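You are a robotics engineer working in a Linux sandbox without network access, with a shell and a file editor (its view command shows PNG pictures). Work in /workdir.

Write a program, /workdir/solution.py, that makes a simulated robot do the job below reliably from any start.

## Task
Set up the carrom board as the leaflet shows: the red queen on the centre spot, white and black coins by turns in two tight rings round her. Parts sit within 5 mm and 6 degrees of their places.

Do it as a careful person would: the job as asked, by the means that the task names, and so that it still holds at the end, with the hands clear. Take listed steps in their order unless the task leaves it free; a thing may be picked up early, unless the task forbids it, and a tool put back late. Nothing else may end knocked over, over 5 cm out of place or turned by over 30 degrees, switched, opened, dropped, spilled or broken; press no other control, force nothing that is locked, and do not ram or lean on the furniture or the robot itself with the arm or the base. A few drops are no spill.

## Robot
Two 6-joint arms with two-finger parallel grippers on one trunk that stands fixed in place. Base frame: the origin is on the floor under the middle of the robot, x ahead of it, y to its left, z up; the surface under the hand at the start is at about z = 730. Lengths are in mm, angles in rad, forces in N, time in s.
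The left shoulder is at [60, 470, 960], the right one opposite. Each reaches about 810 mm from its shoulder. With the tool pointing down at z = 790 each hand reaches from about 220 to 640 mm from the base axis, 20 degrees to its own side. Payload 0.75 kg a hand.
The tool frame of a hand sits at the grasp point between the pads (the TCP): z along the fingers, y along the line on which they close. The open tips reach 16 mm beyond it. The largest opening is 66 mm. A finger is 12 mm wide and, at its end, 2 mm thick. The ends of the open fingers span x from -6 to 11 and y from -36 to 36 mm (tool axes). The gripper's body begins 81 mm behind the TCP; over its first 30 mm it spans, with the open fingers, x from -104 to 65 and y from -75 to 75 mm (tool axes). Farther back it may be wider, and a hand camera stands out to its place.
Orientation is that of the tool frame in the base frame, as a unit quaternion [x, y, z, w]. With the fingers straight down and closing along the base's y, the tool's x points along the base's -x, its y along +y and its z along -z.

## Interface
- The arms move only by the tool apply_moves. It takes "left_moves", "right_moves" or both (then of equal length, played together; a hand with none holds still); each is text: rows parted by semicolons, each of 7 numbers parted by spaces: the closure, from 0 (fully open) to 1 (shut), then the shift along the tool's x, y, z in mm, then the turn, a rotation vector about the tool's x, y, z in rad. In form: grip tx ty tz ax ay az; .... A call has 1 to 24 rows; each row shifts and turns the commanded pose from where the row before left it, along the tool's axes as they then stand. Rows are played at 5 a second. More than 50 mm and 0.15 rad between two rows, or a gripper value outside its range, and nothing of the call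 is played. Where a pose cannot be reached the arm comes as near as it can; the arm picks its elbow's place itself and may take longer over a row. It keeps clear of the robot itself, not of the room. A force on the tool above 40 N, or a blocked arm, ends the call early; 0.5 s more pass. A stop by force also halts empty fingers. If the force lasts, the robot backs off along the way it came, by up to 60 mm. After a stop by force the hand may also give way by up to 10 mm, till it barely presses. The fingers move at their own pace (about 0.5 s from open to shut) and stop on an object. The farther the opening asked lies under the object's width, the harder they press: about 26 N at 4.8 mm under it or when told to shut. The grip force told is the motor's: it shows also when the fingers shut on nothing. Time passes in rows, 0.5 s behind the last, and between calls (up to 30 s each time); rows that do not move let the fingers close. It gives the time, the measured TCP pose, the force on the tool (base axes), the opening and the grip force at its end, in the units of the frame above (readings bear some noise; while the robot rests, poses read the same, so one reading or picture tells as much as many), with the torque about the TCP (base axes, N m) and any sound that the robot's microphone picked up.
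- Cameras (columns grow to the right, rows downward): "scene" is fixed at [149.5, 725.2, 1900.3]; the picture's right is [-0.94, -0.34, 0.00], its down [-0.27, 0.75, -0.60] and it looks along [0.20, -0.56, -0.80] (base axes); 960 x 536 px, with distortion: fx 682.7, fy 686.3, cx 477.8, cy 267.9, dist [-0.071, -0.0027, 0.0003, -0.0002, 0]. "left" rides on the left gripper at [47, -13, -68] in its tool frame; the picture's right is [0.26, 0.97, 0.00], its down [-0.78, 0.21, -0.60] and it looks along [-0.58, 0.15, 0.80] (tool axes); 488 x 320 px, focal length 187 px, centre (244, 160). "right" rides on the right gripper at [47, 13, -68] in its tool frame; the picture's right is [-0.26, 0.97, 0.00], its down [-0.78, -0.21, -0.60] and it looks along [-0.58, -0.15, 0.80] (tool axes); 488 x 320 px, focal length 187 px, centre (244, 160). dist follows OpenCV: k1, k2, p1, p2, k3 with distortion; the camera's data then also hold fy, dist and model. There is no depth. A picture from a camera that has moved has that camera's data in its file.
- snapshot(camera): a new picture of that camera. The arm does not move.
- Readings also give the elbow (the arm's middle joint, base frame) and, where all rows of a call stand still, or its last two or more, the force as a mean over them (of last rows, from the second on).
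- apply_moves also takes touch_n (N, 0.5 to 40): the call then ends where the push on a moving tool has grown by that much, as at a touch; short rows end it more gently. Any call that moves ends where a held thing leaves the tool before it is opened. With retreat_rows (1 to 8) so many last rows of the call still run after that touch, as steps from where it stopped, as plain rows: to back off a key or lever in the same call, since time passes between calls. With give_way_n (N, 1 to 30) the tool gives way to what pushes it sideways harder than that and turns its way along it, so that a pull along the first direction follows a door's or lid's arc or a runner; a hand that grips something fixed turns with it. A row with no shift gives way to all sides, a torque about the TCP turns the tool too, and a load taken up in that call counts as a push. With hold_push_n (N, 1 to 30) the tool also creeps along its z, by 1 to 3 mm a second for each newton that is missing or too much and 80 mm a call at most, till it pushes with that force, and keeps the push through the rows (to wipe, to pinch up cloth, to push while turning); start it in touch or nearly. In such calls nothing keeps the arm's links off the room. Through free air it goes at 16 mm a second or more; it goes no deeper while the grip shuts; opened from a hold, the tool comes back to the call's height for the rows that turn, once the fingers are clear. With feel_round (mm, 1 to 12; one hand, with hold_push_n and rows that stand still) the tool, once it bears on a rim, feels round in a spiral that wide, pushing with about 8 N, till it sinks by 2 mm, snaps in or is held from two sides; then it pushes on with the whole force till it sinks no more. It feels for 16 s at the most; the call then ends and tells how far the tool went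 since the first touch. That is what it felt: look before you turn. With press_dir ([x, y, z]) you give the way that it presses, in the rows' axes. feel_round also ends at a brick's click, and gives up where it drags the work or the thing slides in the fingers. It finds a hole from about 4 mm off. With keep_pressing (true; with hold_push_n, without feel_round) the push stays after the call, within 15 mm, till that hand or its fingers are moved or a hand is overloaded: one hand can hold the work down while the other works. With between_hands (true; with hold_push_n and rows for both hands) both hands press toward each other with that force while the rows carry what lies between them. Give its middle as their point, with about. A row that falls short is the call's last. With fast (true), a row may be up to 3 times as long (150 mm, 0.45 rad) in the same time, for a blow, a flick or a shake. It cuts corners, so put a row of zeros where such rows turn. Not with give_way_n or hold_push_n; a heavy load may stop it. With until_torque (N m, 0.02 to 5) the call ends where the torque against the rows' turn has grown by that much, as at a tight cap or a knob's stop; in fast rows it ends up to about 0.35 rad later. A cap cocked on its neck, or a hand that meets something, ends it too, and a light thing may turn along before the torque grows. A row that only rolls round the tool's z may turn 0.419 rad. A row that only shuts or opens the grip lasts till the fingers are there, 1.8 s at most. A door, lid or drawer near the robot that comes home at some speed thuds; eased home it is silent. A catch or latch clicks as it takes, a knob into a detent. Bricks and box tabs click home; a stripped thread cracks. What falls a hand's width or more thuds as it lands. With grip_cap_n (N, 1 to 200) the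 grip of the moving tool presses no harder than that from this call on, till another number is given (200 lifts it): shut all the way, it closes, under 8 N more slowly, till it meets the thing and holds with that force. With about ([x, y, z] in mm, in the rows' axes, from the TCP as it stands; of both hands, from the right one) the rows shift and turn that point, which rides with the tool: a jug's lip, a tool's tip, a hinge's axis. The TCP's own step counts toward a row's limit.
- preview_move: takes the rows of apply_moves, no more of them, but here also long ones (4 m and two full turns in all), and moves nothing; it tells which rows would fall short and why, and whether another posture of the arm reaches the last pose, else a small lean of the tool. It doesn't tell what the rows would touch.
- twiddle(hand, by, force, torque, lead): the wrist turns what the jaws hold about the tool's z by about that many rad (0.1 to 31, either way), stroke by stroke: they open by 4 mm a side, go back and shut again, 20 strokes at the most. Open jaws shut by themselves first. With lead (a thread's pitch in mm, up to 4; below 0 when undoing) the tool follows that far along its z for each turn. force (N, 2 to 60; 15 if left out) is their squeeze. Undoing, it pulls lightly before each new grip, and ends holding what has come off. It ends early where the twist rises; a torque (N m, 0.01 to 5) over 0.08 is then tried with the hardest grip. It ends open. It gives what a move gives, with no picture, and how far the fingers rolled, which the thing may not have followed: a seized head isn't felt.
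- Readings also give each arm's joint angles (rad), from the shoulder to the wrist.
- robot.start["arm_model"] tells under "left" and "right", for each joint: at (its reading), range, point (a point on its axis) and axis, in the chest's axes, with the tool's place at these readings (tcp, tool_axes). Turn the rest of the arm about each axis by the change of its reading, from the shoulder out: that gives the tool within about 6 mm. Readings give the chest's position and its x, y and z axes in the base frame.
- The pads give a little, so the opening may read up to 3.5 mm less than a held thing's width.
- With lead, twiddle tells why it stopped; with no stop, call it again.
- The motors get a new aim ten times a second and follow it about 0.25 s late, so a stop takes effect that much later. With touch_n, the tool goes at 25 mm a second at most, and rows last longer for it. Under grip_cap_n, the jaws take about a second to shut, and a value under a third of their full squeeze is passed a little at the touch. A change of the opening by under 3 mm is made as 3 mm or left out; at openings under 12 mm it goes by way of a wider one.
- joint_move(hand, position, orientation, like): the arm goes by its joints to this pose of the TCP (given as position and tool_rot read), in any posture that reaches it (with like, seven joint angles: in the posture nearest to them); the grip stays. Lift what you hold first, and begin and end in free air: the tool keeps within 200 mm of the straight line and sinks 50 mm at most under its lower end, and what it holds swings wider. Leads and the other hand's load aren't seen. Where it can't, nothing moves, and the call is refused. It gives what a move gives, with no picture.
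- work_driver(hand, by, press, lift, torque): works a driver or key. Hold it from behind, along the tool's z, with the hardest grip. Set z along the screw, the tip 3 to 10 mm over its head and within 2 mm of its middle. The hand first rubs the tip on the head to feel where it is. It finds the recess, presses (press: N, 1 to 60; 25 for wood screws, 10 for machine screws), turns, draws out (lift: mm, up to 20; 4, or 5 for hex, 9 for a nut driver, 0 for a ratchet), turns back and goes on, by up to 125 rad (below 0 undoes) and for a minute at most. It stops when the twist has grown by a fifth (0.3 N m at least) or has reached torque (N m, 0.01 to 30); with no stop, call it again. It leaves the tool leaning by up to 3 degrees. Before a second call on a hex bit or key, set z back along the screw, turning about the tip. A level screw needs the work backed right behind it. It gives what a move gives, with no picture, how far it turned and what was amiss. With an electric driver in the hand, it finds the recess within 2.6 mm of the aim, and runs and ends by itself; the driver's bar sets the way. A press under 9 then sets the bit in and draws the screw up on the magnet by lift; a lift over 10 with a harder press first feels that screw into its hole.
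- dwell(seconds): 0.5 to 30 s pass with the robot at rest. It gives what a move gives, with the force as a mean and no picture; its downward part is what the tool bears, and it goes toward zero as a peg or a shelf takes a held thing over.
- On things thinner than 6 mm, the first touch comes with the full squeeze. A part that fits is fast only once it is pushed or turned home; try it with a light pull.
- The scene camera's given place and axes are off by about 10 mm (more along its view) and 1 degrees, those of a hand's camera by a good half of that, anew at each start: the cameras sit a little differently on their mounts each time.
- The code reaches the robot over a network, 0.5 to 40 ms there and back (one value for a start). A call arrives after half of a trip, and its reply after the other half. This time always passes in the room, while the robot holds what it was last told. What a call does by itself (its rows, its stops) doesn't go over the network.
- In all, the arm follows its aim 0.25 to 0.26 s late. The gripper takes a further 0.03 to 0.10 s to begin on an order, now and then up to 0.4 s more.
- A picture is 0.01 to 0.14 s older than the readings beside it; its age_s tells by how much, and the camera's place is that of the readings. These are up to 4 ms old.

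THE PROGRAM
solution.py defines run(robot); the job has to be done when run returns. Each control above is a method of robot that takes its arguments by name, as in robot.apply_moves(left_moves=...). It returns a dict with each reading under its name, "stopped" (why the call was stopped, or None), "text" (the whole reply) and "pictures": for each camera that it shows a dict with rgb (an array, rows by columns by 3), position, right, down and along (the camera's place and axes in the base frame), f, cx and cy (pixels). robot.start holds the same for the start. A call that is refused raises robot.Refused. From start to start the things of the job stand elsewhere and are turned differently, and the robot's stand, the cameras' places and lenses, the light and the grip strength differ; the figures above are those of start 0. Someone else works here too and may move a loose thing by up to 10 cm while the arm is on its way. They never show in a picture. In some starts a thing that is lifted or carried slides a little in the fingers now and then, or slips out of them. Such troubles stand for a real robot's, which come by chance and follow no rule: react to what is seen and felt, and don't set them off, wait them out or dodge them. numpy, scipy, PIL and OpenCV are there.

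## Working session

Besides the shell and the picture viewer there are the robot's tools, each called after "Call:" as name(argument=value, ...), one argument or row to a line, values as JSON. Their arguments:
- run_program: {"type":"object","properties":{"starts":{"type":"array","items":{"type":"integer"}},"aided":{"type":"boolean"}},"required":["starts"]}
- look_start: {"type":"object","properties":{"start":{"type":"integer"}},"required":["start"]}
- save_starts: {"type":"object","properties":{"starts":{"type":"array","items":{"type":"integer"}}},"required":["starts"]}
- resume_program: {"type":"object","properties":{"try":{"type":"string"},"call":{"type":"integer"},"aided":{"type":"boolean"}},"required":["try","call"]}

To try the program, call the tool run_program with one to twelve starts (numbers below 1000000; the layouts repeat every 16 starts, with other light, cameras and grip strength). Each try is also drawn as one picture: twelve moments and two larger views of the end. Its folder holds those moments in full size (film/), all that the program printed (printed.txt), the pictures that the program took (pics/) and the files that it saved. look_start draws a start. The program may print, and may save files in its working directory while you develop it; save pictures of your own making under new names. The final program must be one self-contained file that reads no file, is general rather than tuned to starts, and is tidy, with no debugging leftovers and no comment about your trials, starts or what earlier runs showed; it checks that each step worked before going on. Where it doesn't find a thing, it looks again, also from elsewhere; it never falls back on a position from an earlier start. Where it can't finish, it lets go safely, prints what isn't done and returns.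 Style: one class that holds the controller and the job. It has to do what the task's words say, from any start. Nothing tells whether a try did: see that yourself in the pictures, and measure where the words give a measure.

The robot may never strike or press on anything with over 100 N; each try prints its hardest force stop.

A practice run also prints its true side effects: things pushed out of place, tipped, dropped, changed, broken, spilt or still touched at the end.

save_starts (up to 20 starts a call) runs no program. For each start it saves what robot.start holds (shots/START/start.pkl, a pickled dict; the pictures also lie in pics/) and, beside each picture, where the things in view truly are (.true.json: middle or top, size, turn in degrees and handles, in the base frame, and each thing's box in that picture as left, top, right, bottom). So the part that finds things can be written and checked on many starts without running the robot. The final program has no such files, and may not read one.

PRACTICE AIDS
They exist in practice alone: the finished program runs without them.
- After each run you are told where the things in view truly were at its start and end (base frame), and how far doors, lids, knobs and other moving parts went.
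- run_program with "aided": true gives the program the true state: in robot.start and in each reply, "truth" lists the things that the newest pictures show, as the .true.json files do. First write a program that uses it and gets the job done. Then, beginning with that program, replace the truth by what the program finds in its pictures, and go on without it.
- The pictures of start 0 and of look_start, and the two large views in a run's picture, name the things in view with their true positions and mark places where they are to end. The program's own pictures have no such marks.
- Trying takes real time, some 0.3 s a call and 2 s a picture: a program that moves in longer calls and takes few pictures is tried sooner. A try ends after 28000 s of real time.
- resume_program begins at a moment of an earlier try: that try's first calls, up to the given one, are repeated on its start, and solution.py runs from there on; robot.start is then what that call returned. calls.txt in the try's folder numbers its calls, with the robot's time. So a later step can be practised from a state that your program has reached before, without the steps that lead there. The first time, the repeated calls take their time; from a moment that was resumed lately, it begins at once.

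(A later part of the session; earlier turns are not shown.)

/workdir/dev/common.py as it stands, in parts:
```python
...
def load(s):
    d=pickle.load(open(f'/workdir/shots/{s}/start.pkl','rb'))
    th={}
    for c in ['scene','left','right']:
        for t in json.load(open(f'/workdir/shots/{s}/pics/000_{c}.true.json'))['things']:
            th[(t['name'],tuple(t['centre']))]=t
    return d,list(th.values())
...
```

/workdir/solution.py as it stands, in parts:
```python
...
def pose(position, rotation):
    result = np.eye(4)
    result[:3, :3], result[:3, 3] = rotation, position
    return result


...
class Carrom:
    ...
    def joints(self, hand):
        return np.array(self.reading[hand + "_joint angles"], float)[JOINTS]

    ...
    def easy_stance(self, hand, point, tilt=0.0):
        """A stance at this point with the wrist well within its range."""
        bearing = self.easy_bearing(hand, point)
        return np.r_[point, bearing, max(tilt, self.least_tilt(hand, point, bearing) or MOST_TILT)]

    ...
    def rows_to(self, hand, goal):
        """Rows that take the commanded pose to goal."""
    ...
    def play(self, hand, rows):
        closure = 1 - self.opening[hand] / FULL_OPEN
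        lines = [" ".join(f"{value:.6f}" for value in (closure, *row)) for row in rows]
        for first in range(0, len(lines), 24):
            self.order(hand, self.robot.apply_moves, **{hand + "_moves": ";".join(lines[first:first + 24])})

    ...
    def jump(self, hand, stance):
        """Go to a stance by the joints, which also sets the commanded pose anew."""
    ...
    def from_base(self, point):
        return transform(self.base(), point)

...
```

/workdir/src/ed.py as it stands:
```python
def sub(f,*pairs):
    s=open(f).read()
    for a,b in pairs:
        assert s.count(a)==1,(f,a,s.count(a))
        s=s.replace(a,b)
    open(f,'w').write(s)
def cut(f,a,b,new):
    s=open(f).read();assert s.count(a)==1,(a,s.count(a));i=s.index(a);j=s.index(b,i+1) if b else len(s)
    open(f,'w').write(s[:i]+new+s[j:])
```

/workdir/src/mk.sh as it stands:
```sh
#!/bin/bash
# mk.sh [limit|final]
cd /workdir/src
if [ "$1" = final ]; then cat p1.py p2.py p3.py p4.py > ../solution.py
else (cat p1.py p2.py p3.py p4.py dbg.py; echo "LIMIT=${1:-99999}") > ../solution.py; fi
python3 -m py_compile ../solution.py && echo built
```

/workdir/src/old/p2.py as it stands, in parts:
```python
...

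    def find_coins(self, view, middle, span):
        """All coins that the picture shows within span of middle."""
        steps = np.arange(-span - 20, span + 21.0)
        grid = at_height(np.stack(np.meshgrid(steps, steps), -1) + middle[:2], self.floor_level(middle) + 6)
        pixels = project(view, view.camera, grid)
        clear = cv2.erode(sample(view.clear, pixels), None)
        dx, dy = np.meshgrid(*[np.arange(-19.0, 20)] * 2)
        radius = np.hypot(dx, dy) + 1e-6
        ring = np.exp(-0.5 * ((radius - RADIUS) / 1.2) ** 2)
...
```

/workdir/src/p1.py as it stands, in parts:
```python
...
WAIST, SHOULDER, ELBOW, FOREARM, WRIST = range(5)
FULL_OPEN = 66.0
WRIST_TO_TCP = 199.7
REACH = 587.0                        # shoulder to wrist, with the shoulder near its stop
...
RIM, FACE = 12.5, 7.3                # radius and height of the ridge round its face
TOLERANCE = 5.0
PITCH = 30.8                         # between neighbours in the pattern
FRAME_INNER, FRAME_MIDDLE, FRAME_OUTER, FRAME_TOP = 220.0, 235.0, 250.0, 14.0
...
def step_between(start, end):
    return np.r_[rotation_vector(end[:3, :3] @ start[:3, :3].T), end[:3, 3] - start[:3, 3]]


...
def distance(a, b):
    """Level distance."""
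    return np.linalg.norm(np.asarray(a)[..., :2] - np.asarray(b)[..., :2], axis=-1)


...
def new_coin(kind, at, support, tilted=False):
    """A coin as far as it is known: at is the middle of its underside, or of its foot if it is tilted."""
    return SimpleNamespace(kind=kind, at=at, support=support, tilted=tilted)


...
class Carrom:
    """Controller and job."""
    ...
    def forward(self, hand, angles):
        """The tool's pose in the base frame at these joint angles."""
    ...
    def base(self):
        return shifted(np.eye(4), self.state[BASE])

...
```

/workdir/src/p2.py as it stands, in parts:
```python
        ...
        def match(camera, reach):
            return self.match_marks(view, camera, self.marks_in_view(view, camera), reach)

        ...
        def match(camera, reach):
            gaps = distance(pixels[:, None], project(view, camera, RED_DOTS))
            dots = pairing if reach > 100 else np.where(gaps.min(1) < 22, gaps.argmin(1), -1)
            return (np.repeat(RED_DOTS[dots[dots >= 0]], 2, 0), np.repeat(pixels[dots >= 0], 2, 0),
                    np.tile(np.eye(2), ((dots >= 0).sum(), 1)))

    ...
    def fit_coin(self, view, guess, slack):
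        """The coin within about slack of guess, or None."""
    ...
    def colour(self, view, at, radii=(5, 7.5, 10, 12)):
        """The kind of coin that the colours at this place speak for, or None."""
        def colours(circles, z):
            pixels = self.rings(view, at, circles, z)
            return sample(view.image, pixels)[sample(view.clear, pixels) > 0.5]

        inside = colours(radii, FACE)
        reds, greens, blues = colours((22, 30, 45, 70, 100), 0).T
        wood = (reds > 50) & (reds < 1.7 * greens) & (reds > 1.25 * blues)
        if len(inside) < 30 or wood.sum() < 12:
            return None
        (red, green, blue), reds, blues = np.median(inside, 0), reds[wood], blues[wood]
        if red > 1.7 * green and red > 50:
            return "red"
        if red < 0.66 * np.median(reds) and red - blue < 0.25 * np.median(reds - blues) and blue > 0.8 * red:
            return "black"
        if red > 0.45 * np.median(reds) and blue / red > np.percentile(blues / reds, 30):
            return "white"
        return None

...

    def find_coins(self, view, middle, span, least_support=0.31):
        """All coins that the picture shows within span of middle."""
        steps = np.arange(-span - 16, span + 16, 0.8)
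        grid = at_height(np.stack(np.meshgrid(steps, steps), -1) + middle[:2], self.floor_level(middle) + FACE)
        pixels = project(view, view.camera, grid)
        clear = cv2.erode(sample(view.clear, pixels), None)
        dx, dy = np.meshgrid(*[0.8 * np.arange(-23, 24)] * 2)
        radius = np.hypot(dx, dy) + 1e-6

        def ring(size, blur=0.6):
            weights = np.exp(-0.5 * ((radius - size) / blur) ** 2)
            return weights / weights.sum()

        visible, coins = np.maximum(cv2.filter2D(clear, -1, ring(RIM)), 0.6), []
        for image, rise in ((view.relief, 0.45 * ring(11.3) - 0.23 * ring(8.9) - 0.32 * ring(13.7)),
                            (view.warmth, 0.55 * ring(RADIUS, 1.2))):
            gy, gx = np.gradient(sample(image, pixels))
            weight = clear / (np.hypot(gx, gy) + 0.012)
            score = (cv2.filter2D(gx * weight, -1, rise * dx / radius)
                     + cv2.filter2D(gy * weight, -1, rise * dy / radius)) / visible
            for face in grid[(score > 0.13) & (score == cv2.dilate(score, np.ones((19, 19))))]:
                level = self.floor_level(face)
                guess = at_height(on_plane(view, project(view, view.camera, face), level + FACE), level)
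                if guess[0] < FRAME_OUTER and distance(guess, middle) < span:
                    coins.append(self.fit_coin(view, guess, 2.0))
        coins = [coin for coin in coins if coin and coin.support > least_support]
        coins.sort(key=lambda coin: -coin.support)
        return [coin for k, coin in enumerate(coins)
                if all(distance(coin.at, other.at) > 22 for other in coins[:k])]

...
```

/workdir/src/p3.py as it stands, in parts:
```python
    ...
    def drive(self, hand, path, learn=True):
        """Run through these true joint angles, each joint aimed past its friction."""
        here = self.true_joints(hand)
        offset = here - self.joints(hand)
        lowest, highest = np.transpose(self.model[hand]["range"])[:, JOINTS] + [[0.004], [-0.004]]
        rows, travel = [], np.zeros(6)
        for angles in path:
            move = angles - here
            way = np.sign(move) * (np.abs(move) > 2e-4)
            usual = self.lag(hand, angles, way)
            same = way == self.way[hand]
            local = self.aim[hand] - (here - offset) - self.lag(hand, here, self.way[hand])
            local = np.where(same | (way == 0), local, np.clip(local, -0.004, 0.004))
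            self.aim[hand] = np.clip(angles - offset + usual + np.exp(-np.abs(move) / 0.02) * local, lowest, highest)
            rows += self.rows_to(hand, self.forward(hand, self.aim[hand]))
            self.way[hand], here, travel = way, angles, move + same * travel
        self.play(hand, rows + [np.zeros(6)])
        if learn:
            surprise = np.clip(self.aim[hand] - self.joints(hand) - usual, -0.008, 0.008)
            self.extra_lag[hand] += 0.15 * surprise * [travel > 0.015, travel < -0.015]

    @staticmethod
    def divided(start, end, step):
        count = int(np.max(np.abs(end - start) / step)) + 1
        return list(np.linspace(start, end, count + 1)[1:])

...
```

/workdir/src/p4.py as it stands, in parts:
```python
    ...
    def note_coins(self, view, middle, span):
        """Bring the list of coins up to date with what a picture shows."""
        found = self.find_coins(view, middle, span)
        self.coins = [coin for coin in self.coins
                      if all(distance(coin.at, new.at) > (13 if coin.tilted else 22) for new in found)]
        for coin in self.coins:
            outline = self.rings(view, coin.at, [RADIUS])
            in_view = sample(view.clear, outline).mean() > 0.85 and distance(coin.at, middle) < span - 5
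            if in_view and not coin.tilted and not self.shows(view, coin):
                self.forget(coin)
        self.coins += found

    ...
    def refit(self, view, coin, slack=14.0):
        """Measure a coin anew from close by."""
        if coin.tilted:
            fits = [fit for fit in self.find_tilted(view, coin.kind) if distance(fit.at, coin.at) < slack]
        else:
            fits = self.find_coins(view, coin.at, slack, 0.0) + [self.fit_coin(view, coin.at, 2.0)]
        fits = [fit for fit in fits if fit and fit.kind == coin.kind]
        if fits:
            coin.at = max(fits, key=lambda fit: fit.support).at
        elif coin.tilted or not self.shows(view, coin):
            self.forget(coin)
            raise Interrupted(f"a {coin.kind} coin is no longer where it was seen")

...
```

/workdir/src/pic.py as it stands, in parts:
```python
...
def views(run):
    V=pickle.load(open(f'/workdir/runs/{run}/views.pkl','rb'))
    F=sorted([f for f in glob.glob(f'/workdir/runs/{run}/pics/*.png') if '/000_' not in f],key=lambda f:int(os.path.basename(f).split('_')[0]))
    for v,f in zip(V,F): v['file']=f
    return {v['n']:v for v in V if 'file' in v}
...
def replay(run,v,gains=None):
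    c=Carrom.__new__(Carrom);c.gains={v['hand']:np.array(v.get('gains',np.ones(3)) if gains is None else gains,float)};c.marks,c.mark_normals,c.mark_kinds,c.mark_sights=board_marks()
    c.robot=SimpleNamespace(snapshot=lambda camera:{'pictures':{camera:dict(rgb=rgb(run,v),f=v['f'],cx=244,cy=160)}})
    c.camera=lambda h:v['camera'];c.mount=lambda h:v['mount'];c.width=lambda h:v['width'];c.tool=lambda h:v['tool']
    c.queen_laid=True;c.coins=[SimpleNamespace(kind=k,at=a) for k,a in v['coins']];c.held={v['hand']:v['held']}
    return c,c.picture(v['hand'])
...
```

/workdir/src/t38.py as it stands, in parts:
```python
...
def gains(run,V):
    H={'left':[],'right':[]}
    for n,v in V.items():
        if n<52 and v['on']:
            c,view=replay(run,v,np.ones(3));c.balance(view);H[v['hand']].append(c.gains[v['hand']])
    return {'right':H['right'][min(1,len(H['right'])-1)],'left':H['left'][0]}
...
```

```bash
cd /workdir/src; cat > t41.py <<'EOF'
exec(open('/workdir/src/pic.py').read().split("if __name__")[0])
import re
np.set_printoptions(precision=1,suppress=True,linewidth=200,sign=' ')
S=pickle.load(open('/workdir/shots/153/start.pkl','rb'));c=Carrom(SimpleNamespace(start=S))
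for run in sys.argv[1:]:
    V=views(run);print(run);k=0
    for l in open(f'/workdir/runs/{run}/log.txt'):
        m=re.match(r'(\d+) +drive r (\d+) goal \[(.*?)\] err \[(.*?)\] dq \[(.*?)\] lag \[(.*?)\]',l)
        if not m or int(m[1])+1 not in V: continue
        g,e,dq,lag=[np.array(m[k].split(),float) for k in(3,4,5,6)];v=V[int(m[1])+1]
        if v['hand']=='right' and abs(g[2]-90)<1 and np.hypot(*g[:2])<30:
            k+=1
            d=step_between(c.forward('right',v['q']),c.forward('right',v['q']+lag/1e3))
            if k%2: print('  ',m[1],lag.astype(int),'rot',d[:3]*1e3,'pos',d[3:])
EOF
python3 t41.py 030_start153 030_start57 024_start42
```

```text
030_start153
   51 [ -2   0 -34   5  16  -4] rot [ 12.5 -15.1   4.7] pos [  3.9   2.   11.8]
   143 [ -5 -54 -11   0   5  -3] rot [ 27.5 -54.2  -1.2] pos [ 6.7 -0.1 39.7]
   199 [ -3 -58  -3   1  -3  -6] rot [ 29.1 -58.3   1.5] pos [  6.1   1.1  40. ]
   296 [  1 -39 -23   0   7  -6] rot [ 24.5 -50.9   8. ] pos [  5.3   3.8  34.1]
   408 [  1  13 -52  -5  26  11] rot [  5.4 -10.1  -2.2] pos [ 3.9  2.6  8.9]
   484 [ -5 -43 -33  -4  12   5] rot [ 28.1 -56.7  -6.3] pos [  9.    0.5  40. ]
   563 [  0 -33 -47   2  23   3] rot [ 30.  -48.6   2.6] pos [  6.6   4.5  38.1]
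   601 [  1 -39 -40  -4  16   0] rot [ 26.6 -57.7   5.1] pos [  7.2   4.2  39.7]
   651 [ -7  -3 -21   3  -2   0] rot [ 14.8 -21.5  -7.7] pos [ 6.6 -1.3 10.3]
   720 [  0  -1 -34  -2   9   2] rot [ 11.3 -23.3   0.5] pos [  4.8   2.4  12.8]
   777 [ -8   1 -33   7  11  -3] rot [ 15.6 -16.5  -3.4] pos [ 6.3 -1.1 11.2]
   847 [  3  -1 -25   0   3   6] rot [ 12.4 -18.2  -1.7] pos [ 3.1  3.9  9.9]
   914 [ -2  -9 -16   1   3  -5] rot [ 10.  -20.8   3.1] pos [  3.8   0.8  11.8]
030_start57
   51 [  5  -8 -16   1   4  -1] rot [ 10.2 -17.6   6.7] pos [  1.2   4.7  11. ]
   133 [ -2 -44 -11  -2  -1  -2] rot [ 23.9 -51.1  -0.3] pos [  6.1   1.3  33.4]
   192 [ -3 -60  -1   4  -5  -3] rot [ 33.5 -57.5  -1.8] pos [  6.1   1.6  40.9]
   289 [ -3 -66   7   1  -8   6] rot [ 33.8 -56.3 -10.2] pos [  5.9   0.9  42. ]
   379 [  1 -57  -9  -1  -5   5] rot [ 33.5 -61.2  -4.5] pos [  6.1   3.7  42. ]
   454 [  6 -65  10   1  -7   1] rot [ 30.  -53.8   3.3] pos [  1.8   5.5  40.4]
   502 [  0 -56  34   2 -28  -3] rot [ 23.5 -43.8  -4.6] pos [  2.4   0.9  27. ]
   575 [  3 -27  18   5 -21  -3] rot [ 16.8 -25.   -0.3] pos [  1.2   3.2  13.1]
   662 [  4 -55  -9   0  -1   4] rot [ 31.7 -55.7   0.3] pos [  4.1   5.2  40.7]
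   693 [  3 -10 -19   0   8   6] rot [ 11.9 -16.3  -0.2] pos [  1.9   3.5  13.3]
   762 [  2   2 -41  -1  10   7] rot [ 15.2 -23.4  -1.4] pos [  5.    4.3  13.6]
024_start42
   51 [  3  -7 -20   0  13   5] rot [ 9.7 -9.7  0.4] pos [  2.2   4.   10.2]
   127 [  0 -55   5   2  -9  -6] rot [ 33.5 -49.4   3.4] pos [  4.4   3.2  31. ]
   175 [ -3 -57  12   4 -12  -4] rot [ 34.  -46.2  -2.7] pos [  4.3   1.2  30. ]
   256 [  2 -50 -10   1  -8   3] rot [ 39.5 -54.7  -2.5] pos [  6.6   5.9  33.4]
   339 [ -3 -49 -14   1   0   1] rot [ 36.8 -51.   -4.3] pos [  7.9   3.5  33.8]
   405 [  5 -53   7  -1  -3   0] rot [ 27.  -40.9   4.9] pos [  1.3   4.2  28.7]
   453 [  0   4 -28  -3   8   1] rot [  7.4 -14.3   1.4] pos [ 5.3  3.3  6.7]
   520 [  5   0 -15  -6  -4   8] rot [  7.4 -16.6  -1.1] pos [ 3.   4.4  5.2]
   601 [ -2 -46  -9   0  -3  -8] rot [ 31.5 -50.    5. ] pos [  6.6   3.1  30.5]
   655 [  5  -2 -18   0   3   4] rot [ 10.6 -12.8   1.7] pos [ 2.2  5.2  7.2]
```

```bash
cd /workdir/src; cat > x_drift.py <<'EOF'

class Exp(Dbg):
    def go(s,q,n=1):
        h='right';a=s.aim[h].copy();rows=[]
        for k in range(1,n+1): rows+=s.rows_to(h,s.forward(h,a+(q-a)*k/n))
        s.aim[h]=q;s.play(h,rows+[np.zeros(6)]);return np.round(1e3*(q-s.joints(h))).astype(int)
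    def set_up(s):
        h='right'
        s.active='left';s.jump('left', s.easy_stance('left', s.from_base((420, 400, 930))))
        s.jump(h, s.easy_stance(h, s.from_base((420, -400, 930))))
        q0=np.array([0.2,0.85,0.75,0.24,0.86,2.72]);print('arrive',s.go(q0,12));print(s.reading['text'][:900])
        d=np.array([0,.052,0,0,.045,0])
        for name,(a,b) in (('1/8',(1,8)),('8/1',(8,1)),('1/1',(1,1)),('8/8',(8,8))):
            print(name,*[f"{s.go(q0+d,a)[[1,2,4]]}{s.go(q0,b)[[1,2,4]]}" for _ in range(6)])
        print('still',*[s.go(q0)[[1,2,4]] for _ in range(6)])
        print('fk',step_between(s.forward(h,s.joints(h)),pose(s.reading['right_position'],Rotation.from_quat(s.reading['right_tool_rot']).as_matrix()))*[1e3,1e3,1e3,1,1,1])
Dbg=Exp
EOF
./mk.sh; cat x_drift.py >> ../solution.py
```

```text
built
```

Call:
run_program(
  starts=[153],
)

```text
start 153: the program ran to its end; ended at 92 s after 57 calls; force stops 0; side effects: none; picture: runs/031_start153/film.png
truly, at the start (base frame, mm): carrom board middle [638.0, -97.0, 744.0], turned -90.0 degrees; red queen middle [664.0, 314.0, 740.0], turned -12.0 degrees; white carrom coin middle [455.0, 295.0, 740.0], turned -12.0 degrees; white carrom coin middle [505.0, 288.0, 740.0], turned -12.0 degrees; white carrom coin middle [556.0, 276.0, 740.0], turned -12.0 degrees; white carrom coin middle [603.0, 268.0, 740.0], turned -12.0 degrees; white carrom coin middle [654.0, 253.0, 740.0], turned -12.0 degrees; white carrom coin middle [469.0, 355.0, 740.0], turned -12.0 degrees; white carrom coin middle [519.0, 344.0, 740.0], turned -12.0 degrees; white carrom coin middle [566.0, 332.0, 740.0], turned -12.0 degrees; white carrom coin middle [617.0, 324.0, 740.0], turned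 -12.0 degrees; black carrom coin middle [452.0, -516.0, 740.0], turned 8.0 degrees; black carrom coin middle [506.0, -506.0, 740.0], turned 8.0 degrees; black carrom coin middle [555.0, -498.0, 740.0], turned 8.0 degrees; black carrom coin middle [603.0, -489.0, 740.0], turned 8.0 degrees; black carrom coin middle [652.0, -484.0, 740.0], turned 8.0 degrees
truly, at the end (base frame, mm): carrom board middle [638.0, -97.0, 744.0], turned -90.0 degrees; red queen middle [664.0, 314.0, 740.0], turned -12.0 degrees; white carrom coin middle [455.0, 295.0, 740.0], turned -12.0 degrees; white carrom coin middle [505.0, 288.0, 740.0], turned -12.0 degrees; white carrom coin middle [556.0, 276.0, 740.0], turned -12.0 degrees; white carrom coin middle [603.0, 268.0, 740.0], turned -12.0 degrees; white carrom coin middle [654.0, 253.0, 740.0], turned -12.0 degrees; white carrom coin middle [519.0, 344.0, 740.0], turned -12.0 degrees; white carrom coin middle [566.0, 332.0, 740.0], turned -12.0 degrees; white carrom coin middle [617.0, 324.0, 740.0], turned -12.0 degrees; black carrom coin middle [452.0, -516.0, 740.0], turned 8.0 degrees; black carrom coin middle [506.0, -506.0, 740.0], turned 8.0 degrees; black carrom coin middle [555.0, -498.0, 740.0], turned 8.0 degrees; black carrom coin middle [603.0, -489.0, 740.0], turned 8.0 degrees; black carrom coin middle [652.0, -484.0, 740.0], turned 8.0 degrees; black carrom coin middle [447.0, -458.0, 740.0], turned 8.0 degrees
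arrive [ 5 -9 -9 -1 -9  4]
clock: 6.9
left_position: [418.8, 400.1, 936.7]
left_tool_rot: [0.853, -0.499, 0.126, 0.087]
left_contact_force: [11.4, -1.8, -1.4]
left_torque: [0.07, 0.18, -0.13]
left_grip_width: 66.0
left_grip_force: 0.0
left_joint angles: [0.045, 0.016, 0.0, 2.011, 0.326, 0.995, 1.965]
left_elbow: [123.9, 466.8, 1258.9]
right_position: [727.6, -301.3, 943.0]
right_tool_rot: [0.909, 0.245, 0.33, -0.074]
right_contact_force: [-27.7, -5.7, -3.1]
right_torque: [0.14, -0.32, -0.08]
right_grip_width: 66.0
right_grip_force: 0.0
right_joint angles: [0.195, 0.859, 0.0, 0.759, 0.241, 0.869, 2.716]
right_elbow: [321.0, -418.2, 1111.0]
right joints allow a turn about the tool's z of: [0.349, -5.76]
chest position: [0.0, 0.1, 960.0]
chest axes: [[1.0, 0.0, 0.0], [0.0, 1.0, 0.0], [0.0, 0.0, 1.0]]
1/8 [-11  -7  -1][-51  -2  -4] [-18   0  -3][-52  -7   0] [ -2 -16  13][-58   3  -2] [-11   0  -3][-52  -4  -4] [-6 -4  1][-56   1  -2] [ -6 -11   8][-56  -4  -4]
8/1 [-18  -4   4][-47 -16   7] [-11  -7  10][-61   0   0] [-11   0   4][-52  -6   0] [-20  10  -4][-56   1  -9] [-14   0   6][-54  -6   1] [-21   5   1][-65   8 -14]
1/1 [-35  31 -15][-73  27 -13] [-28  20   1][-73  19 -16] [-23  15  -3][-51 -13   5] [-32  29 -20][-72  24 -14] [-18   1   8][-63   6 -18] [-14   1 -10][-65  19 -30]
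8/8 [-25  17 -11][-56   1  -6] [-27  20 -11][-72  27 -18] [-30  22 -11][-65  12  -7] [-25  10  -4][-72  22 -16] [-27  19  -4][-73  24 -13] [-44  43 -20][-79  36 -18]
still [-77  36 -18] [-77  34 -18] [-77  34 -16] [-75  34 -16] [-75  34 -16] [-75  33 -16]
fk [ 0.  -0.8 -0.8  0.2 -0.6  0.3]
calls 57 real 40 err - - - - - - - - - - - - - - - - - - - |
```

```bash
cd /workdir/src; cat > t42.py <<'EOF'
exec(open('/workdir/src/pic.py').read().split("if __name__")[0])
import re
np.set_printoptions(precision=2,suppress=True,linewidth=200,sign=' ')
A=[]
for run in sorted(os.listdir('/workdir/runs')):
    if run[:3] not in sys.argv[1:]: continue
    V=views(run);prev=None;q=None;ph=''
    for l in open(f'/workdir/runs/{run}/log.txt'):
        n=int(l.split()[0])
        if n in V and V[n]['hand']=='right': q=V[n]['q'];ph=V[n]['phase']
        m=re.match(r'(\d+) +drive r (\d+) goal \[(.*?)\] err \[(.*?)\] dq \[(.*?)\] lag \[(.*?)\]',l)
        if not m: continue
        g,e,dq,lag=[np.array(m[k].split(),float) for k in(3,4,5,6)]
        if prev is not None and q is not None and dq[2]==0 and dq[3]==0 and abs(dq[4])>40: A.append((q[2],g[2],e[2],dq[1],dq[4],*prev[[1,2,4]],*lag[[1,2,4]],ph=='lay',abs(g[:2]).max()))
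        prev=lag
A=np.array(A)
for lo,hi in((.5,.9),(.9,1.2),(1.2,1.6)):
    for name,sel in(('down to 11',(A[:,3]>10)&(A[:,1]>3)&(A[:,1]<12)&(A[:,-1]<220)),('push',(A[:,3]>3)&(A[:,1]<.5)&(A[:,4]<0)&(A[:,-2]>0)),('behind',(A[:,4]>0)&(A[:,1]>1)&(A[:,1]<2)&(A[:,-2]>0)),('withdraw',(A[:,3]<-15)&(A[:,1]>10))):
        B=A[sel&(A[:,0]>lo)&(A[:,0]<=hi)]
        if len(B)<10: continue
        X=np.c_[np.ones(len(B)),B[:,6]+10];w=np.linalg.lstsq(X,B[:,2],rcond=None)[0]
        print(lo,hi,'%-10s'%name,len(B),'z err mean %.1f sd %.2f'%(B[:,2].mean(),B[:,2].std()),'slope/10mrad %.2f'%(10*w[1]),'resid sd %.2f'%(B[:,2]-X@w).std(),'| prev elbow sd %.1f step sd %.1f'%(B[:,6].std(),(B[:,9]-B[:,6]).std()))
EOF
python3 t42.py 024 030 020 018
```

```text
0.5 0.9 down to 11 33 z err mean -0.8 sd 2.58 slope/10mrad -0.72 resid sd 2.42 | prev elbow sd 12.8 step sd 5.9
0.5 0.9 push       325 z err mean 0.0 sd 2.13 slope/10mrad -0.62 resid sd 1.91 | prev elbow sd 15.3 step sd 9.2
0.5 0.9 behind     142 z err mean 0.2 sd 2.09 slope/10mrad -0.82 resid sd 1.79 | prev elbow sd 13.2 step sd 8.1
0.5 0.9 withdraw   169 z err mean -2.1 sd 3.10 slope/10mrad -1.51 resid sd 2.44 | prev elbow sd 12.7 step sd 8.2
0.9 1.2 down to 11 23 z err mean -0.2 sd 2.10 slope/10mrad -1.19 resid sd 1.84 | prev elbow sd 8.5 step sd 4.1
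0.9 1.2 push       229 z err mean -0.6 sd 1.13 slope/10mrad -0.24 resid sd 1.11 | prev elbow sd 9.0 step sd 6.5
0.9 1.2 behind     122 z err mean -0.1 sd 1.32 slope/10mrad -0.77 resid sd 1.24 | prev elbow sd 6.0 step sd 3.8
0.9 1.2 withdraw   146 z err mean -1.5 sd 2.28 slope/10mrad -1.06 resid sd 2.16 | prev elbow sd 6.8 step sd 3.3
1.2 1.6 down to 11 215 z err mean -0.6 sd 1.48 slope/10mrad -0.84 resid sd 1.38 | prev elbow sd 6.5 step sd 2.8
1.2 1.6 push       448 z err mean -0.5 sd 1.22 slope/10mrad -0.17 resid sd 1.21 | prev elbow sd 8.7 step sd 5.8
1.2 1.6 behind     236 z err mean 0.3 sd 1.18 slope/10mrad -0.51 resid sd 1.14 | prev elbow sd 6.4 step sd 2.9
1.2 1.6 withdraw   477 z err mean -0.8 sd 2.06 slope/10mrad -0.60 resid sd 2.03 | prev elbow sd 6.1 step sd 2.8
```

```bash
cd /workdir/src; cat > t43.py <<'EOF'
# compare find_coins under the present p2 with the stored result
exec(open('/workdir/src/t38.py').read().split("if __name__")[0])
def job(run):
    V=views(run);G=gains(run,V);out={}
    for n,v in V.items():
        if 'note' in v and (v['phase']!='inspect' or n%5==0):
            c,view=replay(run,v,G[v['hand']]);out[run,n]=[(k.kind,k.at,k.support) for k in c.find_coins(view,*v['note'])]
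        elif 'refit' in v and v['phase']=='pick' and v['refit'][0]=='black':
            c,view=replay(run,v,G[v['hand']]);k=new_coin(v['refit'][0],v['refit'][1],1)
            F=c.find_coins(view,k.at,14,0.0)+[c.fit_coin(view,k.at,2.0)]
            out[run,-n]=[(f.kind,f.at,f.support) for f in F if f][:1]
    return out
runs=[r for r in sorted(os.listdir('/workdir/runs')) if r[:3] in('021','022','024','030')]
O={}
for o in Pool(2).imap(job,runs): O.update(o)
if sys.argv[1]=='base': pickle.dump(O,open('/workdir/tmp/base.pkl','wb'))
else:
    B=pickle.load(open('/workdir/tmp/base.pkl','rb'))
    for name,X,Y in(('won',O,B),('lost',B,O)):
        L=[(k,c) for k in X for c in X[k] if not any(d[0]==c[0] and distance(c[1],d[1])<6 for d in Y[k])]
        for kind in('black','white','red'):
            M=[(k,c) for k,c in L if c[0]==kind];intray=[(k,c) for k,c in M if kind=='black' and -430<c[1][1]<-300 and -230<c[1][0]<30]
            print(name,kind,len(M),'in tray',len(intray),*['%s/%d(%.0f,%.0f)%.2f'%(k[0][9:],k[1],*c[1][:2],c[2]) for k,c in M if not any(c is d for _,d in intray)][:14])
EOF
python3 t43.py base; python3 - <<'EOF'
from ed import *
sub('p2.py',("and red - blue < 0.25 * np.median(reds - blues) and blue > 0.8 * red:","and red - blue < 0.33 * np.median(reds - blues) and blue > 0.7 * red:"))
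EOF
python3 t43.py cmp
```

```text
Traceback (most recent call last):
  File "/workdir/src/t43.py", line 2, in <module>
    exec(open('/workdir/src/t38.py').read().split("if __name__")[0])
    ~~~~^^^^^^^^^^^^^^^^^^^^^^^^^^^^^^^^^^^^^^^^^^^^^^^^^^^^^^^^^^^^
  File "<string>", line 2
    exec(open('/workdir/src/pic.py').read().split("
                                                  ^
SyntaxError: unterminated string literal (detected at line 2)
Traceback (most recent call last):
  File "/workdir/src/t43.py", line 2, in <module>
    exec(open('/workdir/src/t38.py').read().split("if __name__")[0])
    ~~~~^^^^^^^^^^^^^^^^^^^^^^^^^^^^^^^^^^^^^^^^^^^^^^^^^^^^^^^^^^^^
  File "<string>", line 2
    exec(open('/workdir/src/pic.py').read().split("
                                                  ^
SyntaxError: unterminated string literal (detected at line 2)
```

```bash
cd /workdir/src; sed -i '2s/.*/exec(open("\/workdir\/src\/t38.py").read().split("\\nif __name__")[0])/' t43.py; python3 - <<'EOF'
from ed import *
sub('p2.py',("and red - blue < 0.33 * np.median(reds - blues) and blue > 0.7 * red:","and red - blue < 0.25 * np.median(reds - blues) and blue > 0.8 * red:"))
EOF
python3 t43.py base; python3 - <<'EOF'
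from ed import *
sub('p2.py',("and red - blue < 0.25 * np.median(reds - blues) and blue > 0.8 * red:","and red - blue < 0.35 * np.median(reds - blues) and blue > 0.7 * red:"))
EOF
python3 t43.py cmp
```

```text
won black 5 in tray 5
won white 0 in tray 0
won red 0 in tray 0
lost black 0 in tray 0
lost white 0 in tray 0
lost red 0 in tray 0
```

```bash
cd /workdir/src; python3 - <<'EOF'
from ed import *
sub('p2.py',("and red - blue < 0.35 * np.median(reds - blues) and blue > 0.7 * red:","and red - blue < 0.4 * np.median(reds - blues) and blue > 0.66 * red:"))
EOF
python3 t43.py cmp; python3 - <<'EOF'
from ed import *
sub('p2.py',("def find_coins(self, view, middle, span, least_support=0.31):","def find_coins(self, view, middle, span):"),
("""        coins = [coin for coin in coins if coin and coin.support > least_support]
        coins.sort(key=lambda coin: -coin.support)
""","""        coins = sorted(filter(None, coins), key=lambda coin: -coin.support)
"""))
sub('p4.py',("        found = self.find_coins(view, middle, span)\n","        found = [coin for coin in self.find_coins(view, middle, span) if coin.support > LEAST_SUPPORT[coin.kind]]\n"),
("self.find_coins(view, coin.at, slack, 0.0)","self.find_coins(view, coin.at, slack)"))
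sub('p1.py',("TOLERANCE = 5.0\n","LEAST_SUPPORT = {\"white\": 0.45, \"black\": 0.31, \"red\": 0.31}    # share of a coin's edges that must show\nTOLERANCE = 5.0\n"),
("FULL_OPEN = 66.0\n","FOLDING = np.array([0, -0.5, 1, 0, -0.5, 0])    # joint motion that draws the wrist straight towards the shoulder\nFULL_OPEN = 66.0\n"))
sub('p3.py',("""        self.play(hand, rows + [np.zeros(6)])
        if learn:
            surprise = np.clip(self.aim[hand] - self.joints(hand) - usual, -0.008, 0.008)
            self.extra_lag[hand] += 0.15 * surprise * [travel > 0.015, travel < -0.015]
""","""        self.play(hand, rows + [np.zeros(6)])
        # The commanded pose wanders a little with each move, which along the arm shifts the joints far.
        wander = FOLDING * ((self.aim[hand] - self.joints(hand) - usual) @ FOLDING) / (FOLDING @ FOLDING)
        self.aim[hand] = self.aim[hand] - 0.9 * wander
        self.command[hand] = self.forward(hand, self.aim[hand])
        if learn:
            surprise = np.clip(self.aim[hand] - self.joints(hand) - usual, -0.008, 0.008)
            self.extra_lag[hand] += 0.15 * surprise * [travel > 0.015, travel < -0.015]
"""))
EOF
sed -i 's/c.find_coins(view,k.at,14,0.0)/c.find_coins(view,k.at,14)/' t38.py t43.py; ./mk.sh
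```

```text
won black 5 in tray 5
won white 0 in tray 0
won red 0 in tray 0
lost black 0 in tray 0
lost white 0 in tray 0
lost red 0 in tray 0
built
```

Call:
run_program(
  starts=[153,57,137,56,163],
)

```text
start 153: the program ran to its end; ended at 970 s after 747 calls; force stops 0; side effects: none; picture: runs/032_start153/film.png
truly, at the start (base frame, mm): carrom board middle [638.0, -97.0, 744.0], turned -90.0 degrees; red queen middle [664.0, 314.0, 740.0], turned -12.0 degrees; white carrom coin middle [455.0, 295.0, 740.0], turned -12.0 degrees; white carrom coin middle [505.0, 288.0, 740.0], turned -12.0 degrees; white carrom coin middle [556.0, 276.0, 740.0], turned -12.0 degrees; white carrom coin middle [603.0, 268.0, 740.0], turned -12.0 degrees; white carrom coin middle [654.0, 253.0, 740.0], turned -12.0 degrees; white carrom coin middle [469.0, 355.0, 740.0], turned -12.0 degrees; white carrom coin middle [519.0, 344.0, 740.0], turned -12.0 degrees; white carrom coin middle [566.0, 332.0, 740.0], turned -12.0 degrees; white carrom coin middle [617.0, 324.0, 740.0], turned -12.0 degrees; black carrom coin middle [452.0, -516.0, 740.0], turned 8.0 degrees; black carrom coin middle [506.0, -506.0, 740.0], turned 8.0 degrees; black carrom coin middle [555.0, -498.0, 740.0], turned 8.0 degrees; black carrom coin middle [603.0, -489.0, 740.0], turned 8.0 degrees; black carrom coin middle [652.0, -484.0, 740.0], turned 8.0 degrees
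truly, at the end (base frame, mm): carrom board middle [640.0, -95.0, 744.0], turned -90.0 degrees; red queen middle [639.0, -97.0, 748.0], turned -50.0 degrees; white carrom coin middle [673.0, -149.0, 748.0], turned -22.0 degrees; white carrom coin middle [609.0, -150.0, 748.0], turned -32.0 degrees; white carrom coin middle [623.0, -69.0, 748.0], turned -38.0 degrees; white carrom coin middle [609.0, -41.0, 748.0], turned -39.0 degrees; white carrom coin middle [670.0, -42.0, 748.0], turned -61.0 degrees; white carrom coin middle [579.0, -95.0, 748.0], turned -30.0 degrees; white carrom coin middle [624.0, -123.0, 748.0], turned -39.0 degrees; white carrom coin middle [670.0, -95.0, 748.0], turned -55.0 degrees; white carrom coin middle [702.0, -95.0, 748.0], turned -64.0 degrees; black carrom coin middle [654.0, -123.0, 748.0], turned 30.0 degrees; black carrom coin middle [593.0, -69.0, 748.0], turned 36.0 degrees; black carrom coin middle [655.0, -69.0, 748.0], turned 36.0 degrees; black carrom coin middle [687.0, -67.0, 748.0], turned 13.0 degrees; black carrom coin middle [640.0, -149.0, 748.0], turned 38.0 degrees
Beginning anew: a black coin is no longer where it was seen.
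The board is set up; no coin is more than 2.4 mm off.
calls 747 real 614 err w0.9 b2.4 b1.5 b0.1 w1.2 w1.5 w0.5 w1.0 r0.5 b0.8 b0.2 b1.2 b0.5 w1.2 w1.0 w2.4 b0.9 b0.6 w0.6 | search52 search54 recover673

start 57: the program ran to its end; ended at 984 s after 764 calls; force stops 0; side effects: none; picture: runs/032_start57/film.png
truly, at the start (base frame, mm): carrom board middle [638.0, -97.0, 744.0], turned -90.0 degrees; red queen middle [665.0, 313.0, 740.0], turned -12.0 degrees; white carrom coin middle [455.0, 295.0, 740.0], turned -12.0 degrees; white carrom coin middle [505.0, 288.0, 740.0], turned -12.0 degrees; white carrom coin middle [556.0, 275.0, 740.0], turned -12.0 degrees; white carrom coin middle [603.0, 267.0, 740.0], turned -12.0 degrees; white carrom coin middle [654.0, 253.0, 740.0], turned -12.0 degrees; white carrom coin middle [469.0, 355.0, 740.0], turned -12.0 degrees; white carrom coin middle [519.0, 343.0, 740.0], turned -12.0 degrees; white carrom coin middle [566.0, 332.0, 740.0], turned -12.0 degrees; white carrom coin middle [617.0, 324.0, 740.0], turned -12.0 degrees; black carrom coin middle [452.0, -516.0, 740.0], turned 8.0 degrees; black carrom coin middle [506.0, -506.0, 740.0], turned 8.0 degrees; black carrom coin middle [555.0, -498.0, 740.0], turned 8.0 degrees; black carrom coin middle [602.0, -489.0, 740.0], turned 8.0 degrees; black carrom coin middle [652.0, -484.0, 740.0], turned 8.0 degrees
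truly, at the end (base frame, mm): carrom board middle [640.0, -95.0, 744.0], turned -90.0 degrees; white carrom coin middle [611.0, -149.0, 748.0], turned -39.0 degrees; white coin tray middle [559.0, 302.0, 737.0], turned -13.0 degrees; black coin tray middle [550.0, -467.0, 737.0], turned 9.0 degrees
Beginning anew: a white coin is no longer where it was seen.
The board is set up; no coin is more than 2.3 mm off.
calls 764 real 635 err w0.6 b0.6 b1.1 b1.2 w1.7 w1.7 w1.5 w1.9 r0.4 b2.3 b0.8 b0.4 b1.4 w1.8 w1.3 w2.2 b1.5 b0.8 w1.3 | search52 search56 recover557 search562 drag700

start 137: the program ran to its end; ended at 13352 s after 8448 calls; force stops 213, the hardest at 43 N; side effects: none; picture: runs/032_start137/film.png
truly, at the start (base frame, mm): carrom board middle [638.0, -97.0, 744.0], turned -90.0 degrees; red queen middle [664.0, 314.0, 740.0], turned -12.0 degrees; white carrom coin middle [455.0, 295.0, 740.0], turned -12.0 degrees; white carrom coin middle [505.0, 288.0, 740.0], turned -12.0 degrees; white carrom coin middle [556.0, 276.0, 740.0], turned -12.0 degrees; white carrom coin middle [603.0, 268.0, 740.0], turned -12.0 degrees; white carrom coin middle [654.0, 253.0, 740.0], turned -12.0 degrees; white carrom coin middle [469.0, 355.0, 740.0], turned -12.0 degrees; white carrom coin middle [519.0, 344.0, 740.0], turned -12.0 degrees; white carrom coin middle [566.0, 332.0, 740.0], turned -12.0 degrees; white carrom coin middle [617.0, 324.0, 740.0], turned -12.0 degrees; black carrom coin middle [452.0, -516.0, 740.0], turned 8.0 degrees; black carrom coin middle [506.0, -506.0, 740.0], turned 8.0 degrees; black carrom coin middle [555.0, -498.0, 740.0], turned 8.0 degrees; black carrom coin middle [603.0, -489.0, 740.0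], turned 8.0 degrees; black carrom coin middle [652.0, -484.0, 740.0], turned 8.0 degrees
truly, at the end (base frame, mm): carrom board middle [615.0, -238.0, 744.0], turned -80.0 degrees; white carrom coin middle [453.0, 302.0, 740.0], turned -10.0 degrees; white carrom coin middle [597.0, -212.0, 748.0], turned -11.0 degrees; white carrom coin middle [555.0, 287.0, 740.0], turned -10.0 degrees; white carrom coin middle [602.0, 281.0, 740.0], turned -10.0 degrees; white carrom coin middle [637.0, -178.0, 748.0], turned -50.0 degrees; white carrom coin middle [464.0, 363.0, 740.0], turned -10.0 degrees; white carrom coin middle [647.0, -233.0, 748.0], turned -37.0 degrees; white carrom coin middle [576.0, -189.0, 748.0], turned -30.0 degrees; white carrom coin middle [676.0, -226.0, 748.0], turned -60.0 degrees; black carrom coin middle [473.0, -628.0, 740.0], turned 11.0 degrees; black carrom coin middle [526.0, -615.0, 740.0], turned 11.0 degrees; black carrom coin middle [575.0, -605.0, 740.0], turned 10.0 degrees; black carrom coin middle [657.0, -201.0, 748.0], turned 31.0 degrees; black carrom coin middle [671.0, -586.0, 740.0], turned 10.0 degrees; black carrom coin middle [465.0, -571.0, 740.0], turned 10.0 degrees
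6 search4611 recover4648 search4653 recover4693 search4698 recover4738 search4743 recover4783 search4788 recover4828 search4833 recover4859 search4865 recover4902 search4907 recover4921 search4927 recover4964 search4969 recover5006 search5011 recover5048 search5053 recover5090 search5095 recover5132 search5137 recover5174 search5179 recover5216 search5221 recover5258 search5263 recover5300 search5305 recover5342 search5347 recover5386 search5391 recover5431 search5436 recover5476 search5481 recover5521 search5526 recover5566 search5571 recover5597 search5603 recover5640 search5645 recover5682 search5687 recover5701 search5707 recover5721 search5727 recover5739 search5745 recover5757 recover5761 search5767 recover5779 recover5783 search5789 recover5826 search5831 recover5845 search5851 recover5863 search5869 recover5881 recover5885 search5891 recover5903 search5909 recover5921 search5927 recover5964 search5969 recover6006 search6011 recover6048 search6053 recover6090 search6095 recover6132 search6137 recover6174 search6179 recover6216 search6221 recover6258 search6263 recover6300 search6305 recover6342 search6347 recover6385 search6390 recover6430 search6435 recover6475 search6480 recover6520 search6525 recover6565 search6570 recover6580 search6587 recover6599 search6605 recover6642 search6647 recover6684 search6689 recover6726 search6731 recover6768 search6773 recover6810 search6815 recover6852 search6857 recover6894 search6899 recover6936 search6941 recover6978 search6983 recover7020 search7025 recover7063 search7068 recover7108 search7113 recover7154 search7159 recover7173 search7180 recover7217 search7222 recover7236 search7242 recover7254 search7260 recover7272 search7278 recover7292 search7298 recover7312 search7318 recover7330 search7336 recover7348 search7354 recover7366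 search7372 recover7409 search7414 recover7451 search7456 recover7493 search7498 recover7535 search7540 recover7577 search7582 recover7619 search7624 recover7661 search7666 recover7703 search7708 recover7745 search7750 recover7790 search7795 recover7836 search7841 recover7881 search7886 recover7926 search7931 recover7971 search7976 recover7986 search7993 recover8030 search8035 recover8049 search8055 recover8067 recover8071 search8077 recover8089 recover8093 search8099 recover8111 search8117 recover8129 recover8133 search8139 recover8151 search8157 recover8194 search8199 recover8236 search8241 recover8278 search8283 recover8320 search8325 recover8362 search8367 recover8404 search8409

start 56: the program ran to its end; ended at 872 s after 698 calls; force stops 0; side effects: none; picture: runs/032_start56/film.png
truly, at the start (base frame, mm): carrom board middle [588.0, -147.0, 744.0], turned -90.0 degrees; red queen middle [594.0, 254.0, 740.0], turned -6.0 degrees; white carrom coin middle [388.0, 211.0, 740.0], turned -6.0 degrees; white carrom coin middle [438.0, 210.0, 740.0], turned -6.0 degrees; white carrom coin middle [491.0, 203.0, 740.0], turned -6.0 degrees; white carrom coin middle [538.0, 201.0, 740.0], turned -6.0 degrees; white carrom coin middle [591.0, 193.0, 740.0], turned -6.0 degrees; white carrom coin middle [395.0, 272.0, 740.0], turned -6.0 degrees; white carrom coin middle [446.0, 266.0, 740.0], turned -6.0 degrees; white carrom coin middle [494.0, 261.0, 740.0], turned -6.0 degrees; white carrom coin middle [545.0, 258.0, 740.0], turned -6.0 degrees; black carrom coin middle [374.0, -541.0, 740.0], turned 2.0 degrees; black carrom coin middle [428.0, -537.0, 740.0], turned 2.0 degrees; black carrom coin middle [478.0, -535.0, 740.0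], turned 2.0 degrees; black carrom coin middle [526.0, -530.0, 740.0], turned 2.0 degrees; black carrom coin middle [575.0, -531.0, 740.0], turned 2.0 degrees
truly, at the end (base frame, mm): carrom board middle [589.0, -145.0, 744.0], turned -90.0 degrees; red queen middle [589.0, -144.0, 748.0], turned -44.0 degrees; white carrom coin middle [621.0, -197.0, 748.0], turned -15.0 degrees; white carrom coin middle [574.0, -173.0, 748.0], turned -16.0 degrees; white carrom coin middle [619.0, -145.0, 748.0], turned -25.0 degrees; white carrom coin middle [651.0, -145.0, 748.0], turned -36.0 degrees; white carrom coin middle [620.0, -92.0, 748.0], turned -43.0 degrees; white carrom coin middle [528.0, -145.0, 748.0], turned -14.0 degrees; white carrom coin middle [574.0, -119.0, 748.0], turned -20.0 degrees; white carrom coin middle [559.0, -92.0, 748.0], turned -32.0 degrees; white carrom coin middle [559.0, -199.0, 748.0], turned -38.0 degrees; black carrom coin middle [590.0, -198.0, 748.0], turned 24.0 degrees; black carrom coin middle [559.0, -146.0, 748.0], turned 22.0 degrees; black carrom coin middle [636.0, -172.0, 748.0], turned 26.0 degrees; black carrom coin middle [590.0, -91.0, 748.0], turned 30.0 degrees; black carrom coin middle [635.0, -118.0, 748.0], turned 34.0 degrees
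The board is set up; no coin is more than 1.6 mm off.
calls 698 real 560 err w0.4 b1.0 b0.6 b0.8 w0.3 w0.7 w1.5 w0.8 r1.6 b0.5 b0.9 b0.3 b0.4 w0.6 w1.4 w1.5 b0.7 b1.1 w0.5 | search52 search54

start 163: the program ran to its end; ended at 888 s after 721 calls; force stops 0; side effects: none; picture: runs/032_start163/film.png
truly, at the start (base frame, mm): carrom board middle [538.0, -97.0, 744.0], turned -90.0 degrees; red queen middle [550.0, 295.0, 740.0], turned -3.0 degrees; white carrom coin middle [345.0, 243.0, 740.0], turned -3.0 degrees; white carrom coin middle [396.0, 244.0, 740.0], turned -3.0 degrees; white carrom coin middle [449.0, 240.0, 740.0], turned -3.0 degrees; white carrom coin middle [496.0, 240.0, 740.0], turned -3.0 degrees; white carrom coin middle [549.0, 234.0, 740.0], turned -3.0 degrees; white carrom coin middle [350.0, 304.0, 740.0], turned -3.0 degrees; white carrom coin middle [402.0, 301.0, 740.0], turned -3.0 degrees; white carrom coin middle [450.0, 297.0, 740.0], turned -3.0 degrees; white carrom coin middle [501.0, 297.0, 740.0], turned -3.0 degrees; black carrom coin middle [327.0, -482.0, 740.0], turned -1.0 degrees; black carrom coin middle [381.0, -481.0, 740.0], turned -1.0 degrees; black carrom coin middle [431.0, -481.0, 740.0], turned -1.0 degrees; black carrom coin middle [479.0, -480.0, 740.0], turned -1.0 degrees; black carrom coin middle [529.0, -483.0, 740.0], turned -1.0 degrees
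truly, at the end (base frame, mm): carrom board middle [538.0, -97.0, 744.0], turned -90.0 degrees; red queen middle [539.0, -97.0, 748.0], turned -49.0 degrees; white carrom coin middle [508.0, -150.0, 748.0], turned -8.0 degrees; white carrom coin middle [478.0, -97.0, 748.0], turned -7.0 degrees; white carrom coin middle [524.0, -70.0, 748.0], turned -31.0 degrees; white carrom coin middle [508.0, -44.0, 748.0], turned -40.0 degrees; white carrom coin middle [570.0, -42.0, 748.0], turned -41.0 degrees; white carrom coin middle [570.0, -150.0, 748.0], turned -6.0 degrees; white carrom coin middle [523.0, -123.0, 748.0], turned -24.0 degrees; white carrom coin middle [571.0, -97.0, 748.0], turned -37.0 degrees; white carrom coin middle [600.0, -95.0, 748.0], turned -42.0 degrees; black carrom coin middle [540.0, -149.0, 748.0], turned 3.0 degrees; black carrom coin middle [555.0, -68.0, 748.0], turned 7.0 degrees; black carrom coin middle [493.0, -123.0, 748.0], turned 11.0 degrees; black carrom coin middle [555.0, -123.0, 748.0], turned 22.0 degrees; black carrom coin middle [507.0, -97.0, 748.0], turned 20.0 degrees
The board is set up; no coin is more than 1.8 mm off.
calls 721 real 550 err w1.8 b0.7 b0.1 b1.7 w1.8 w0.8 w1.5 w1.3 r0.7 b0.9 b0.5 b0.5 b0.9 w0.4 w0.3 w1.0 b0.1 b1.8 w0.4 | search52 search56
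```

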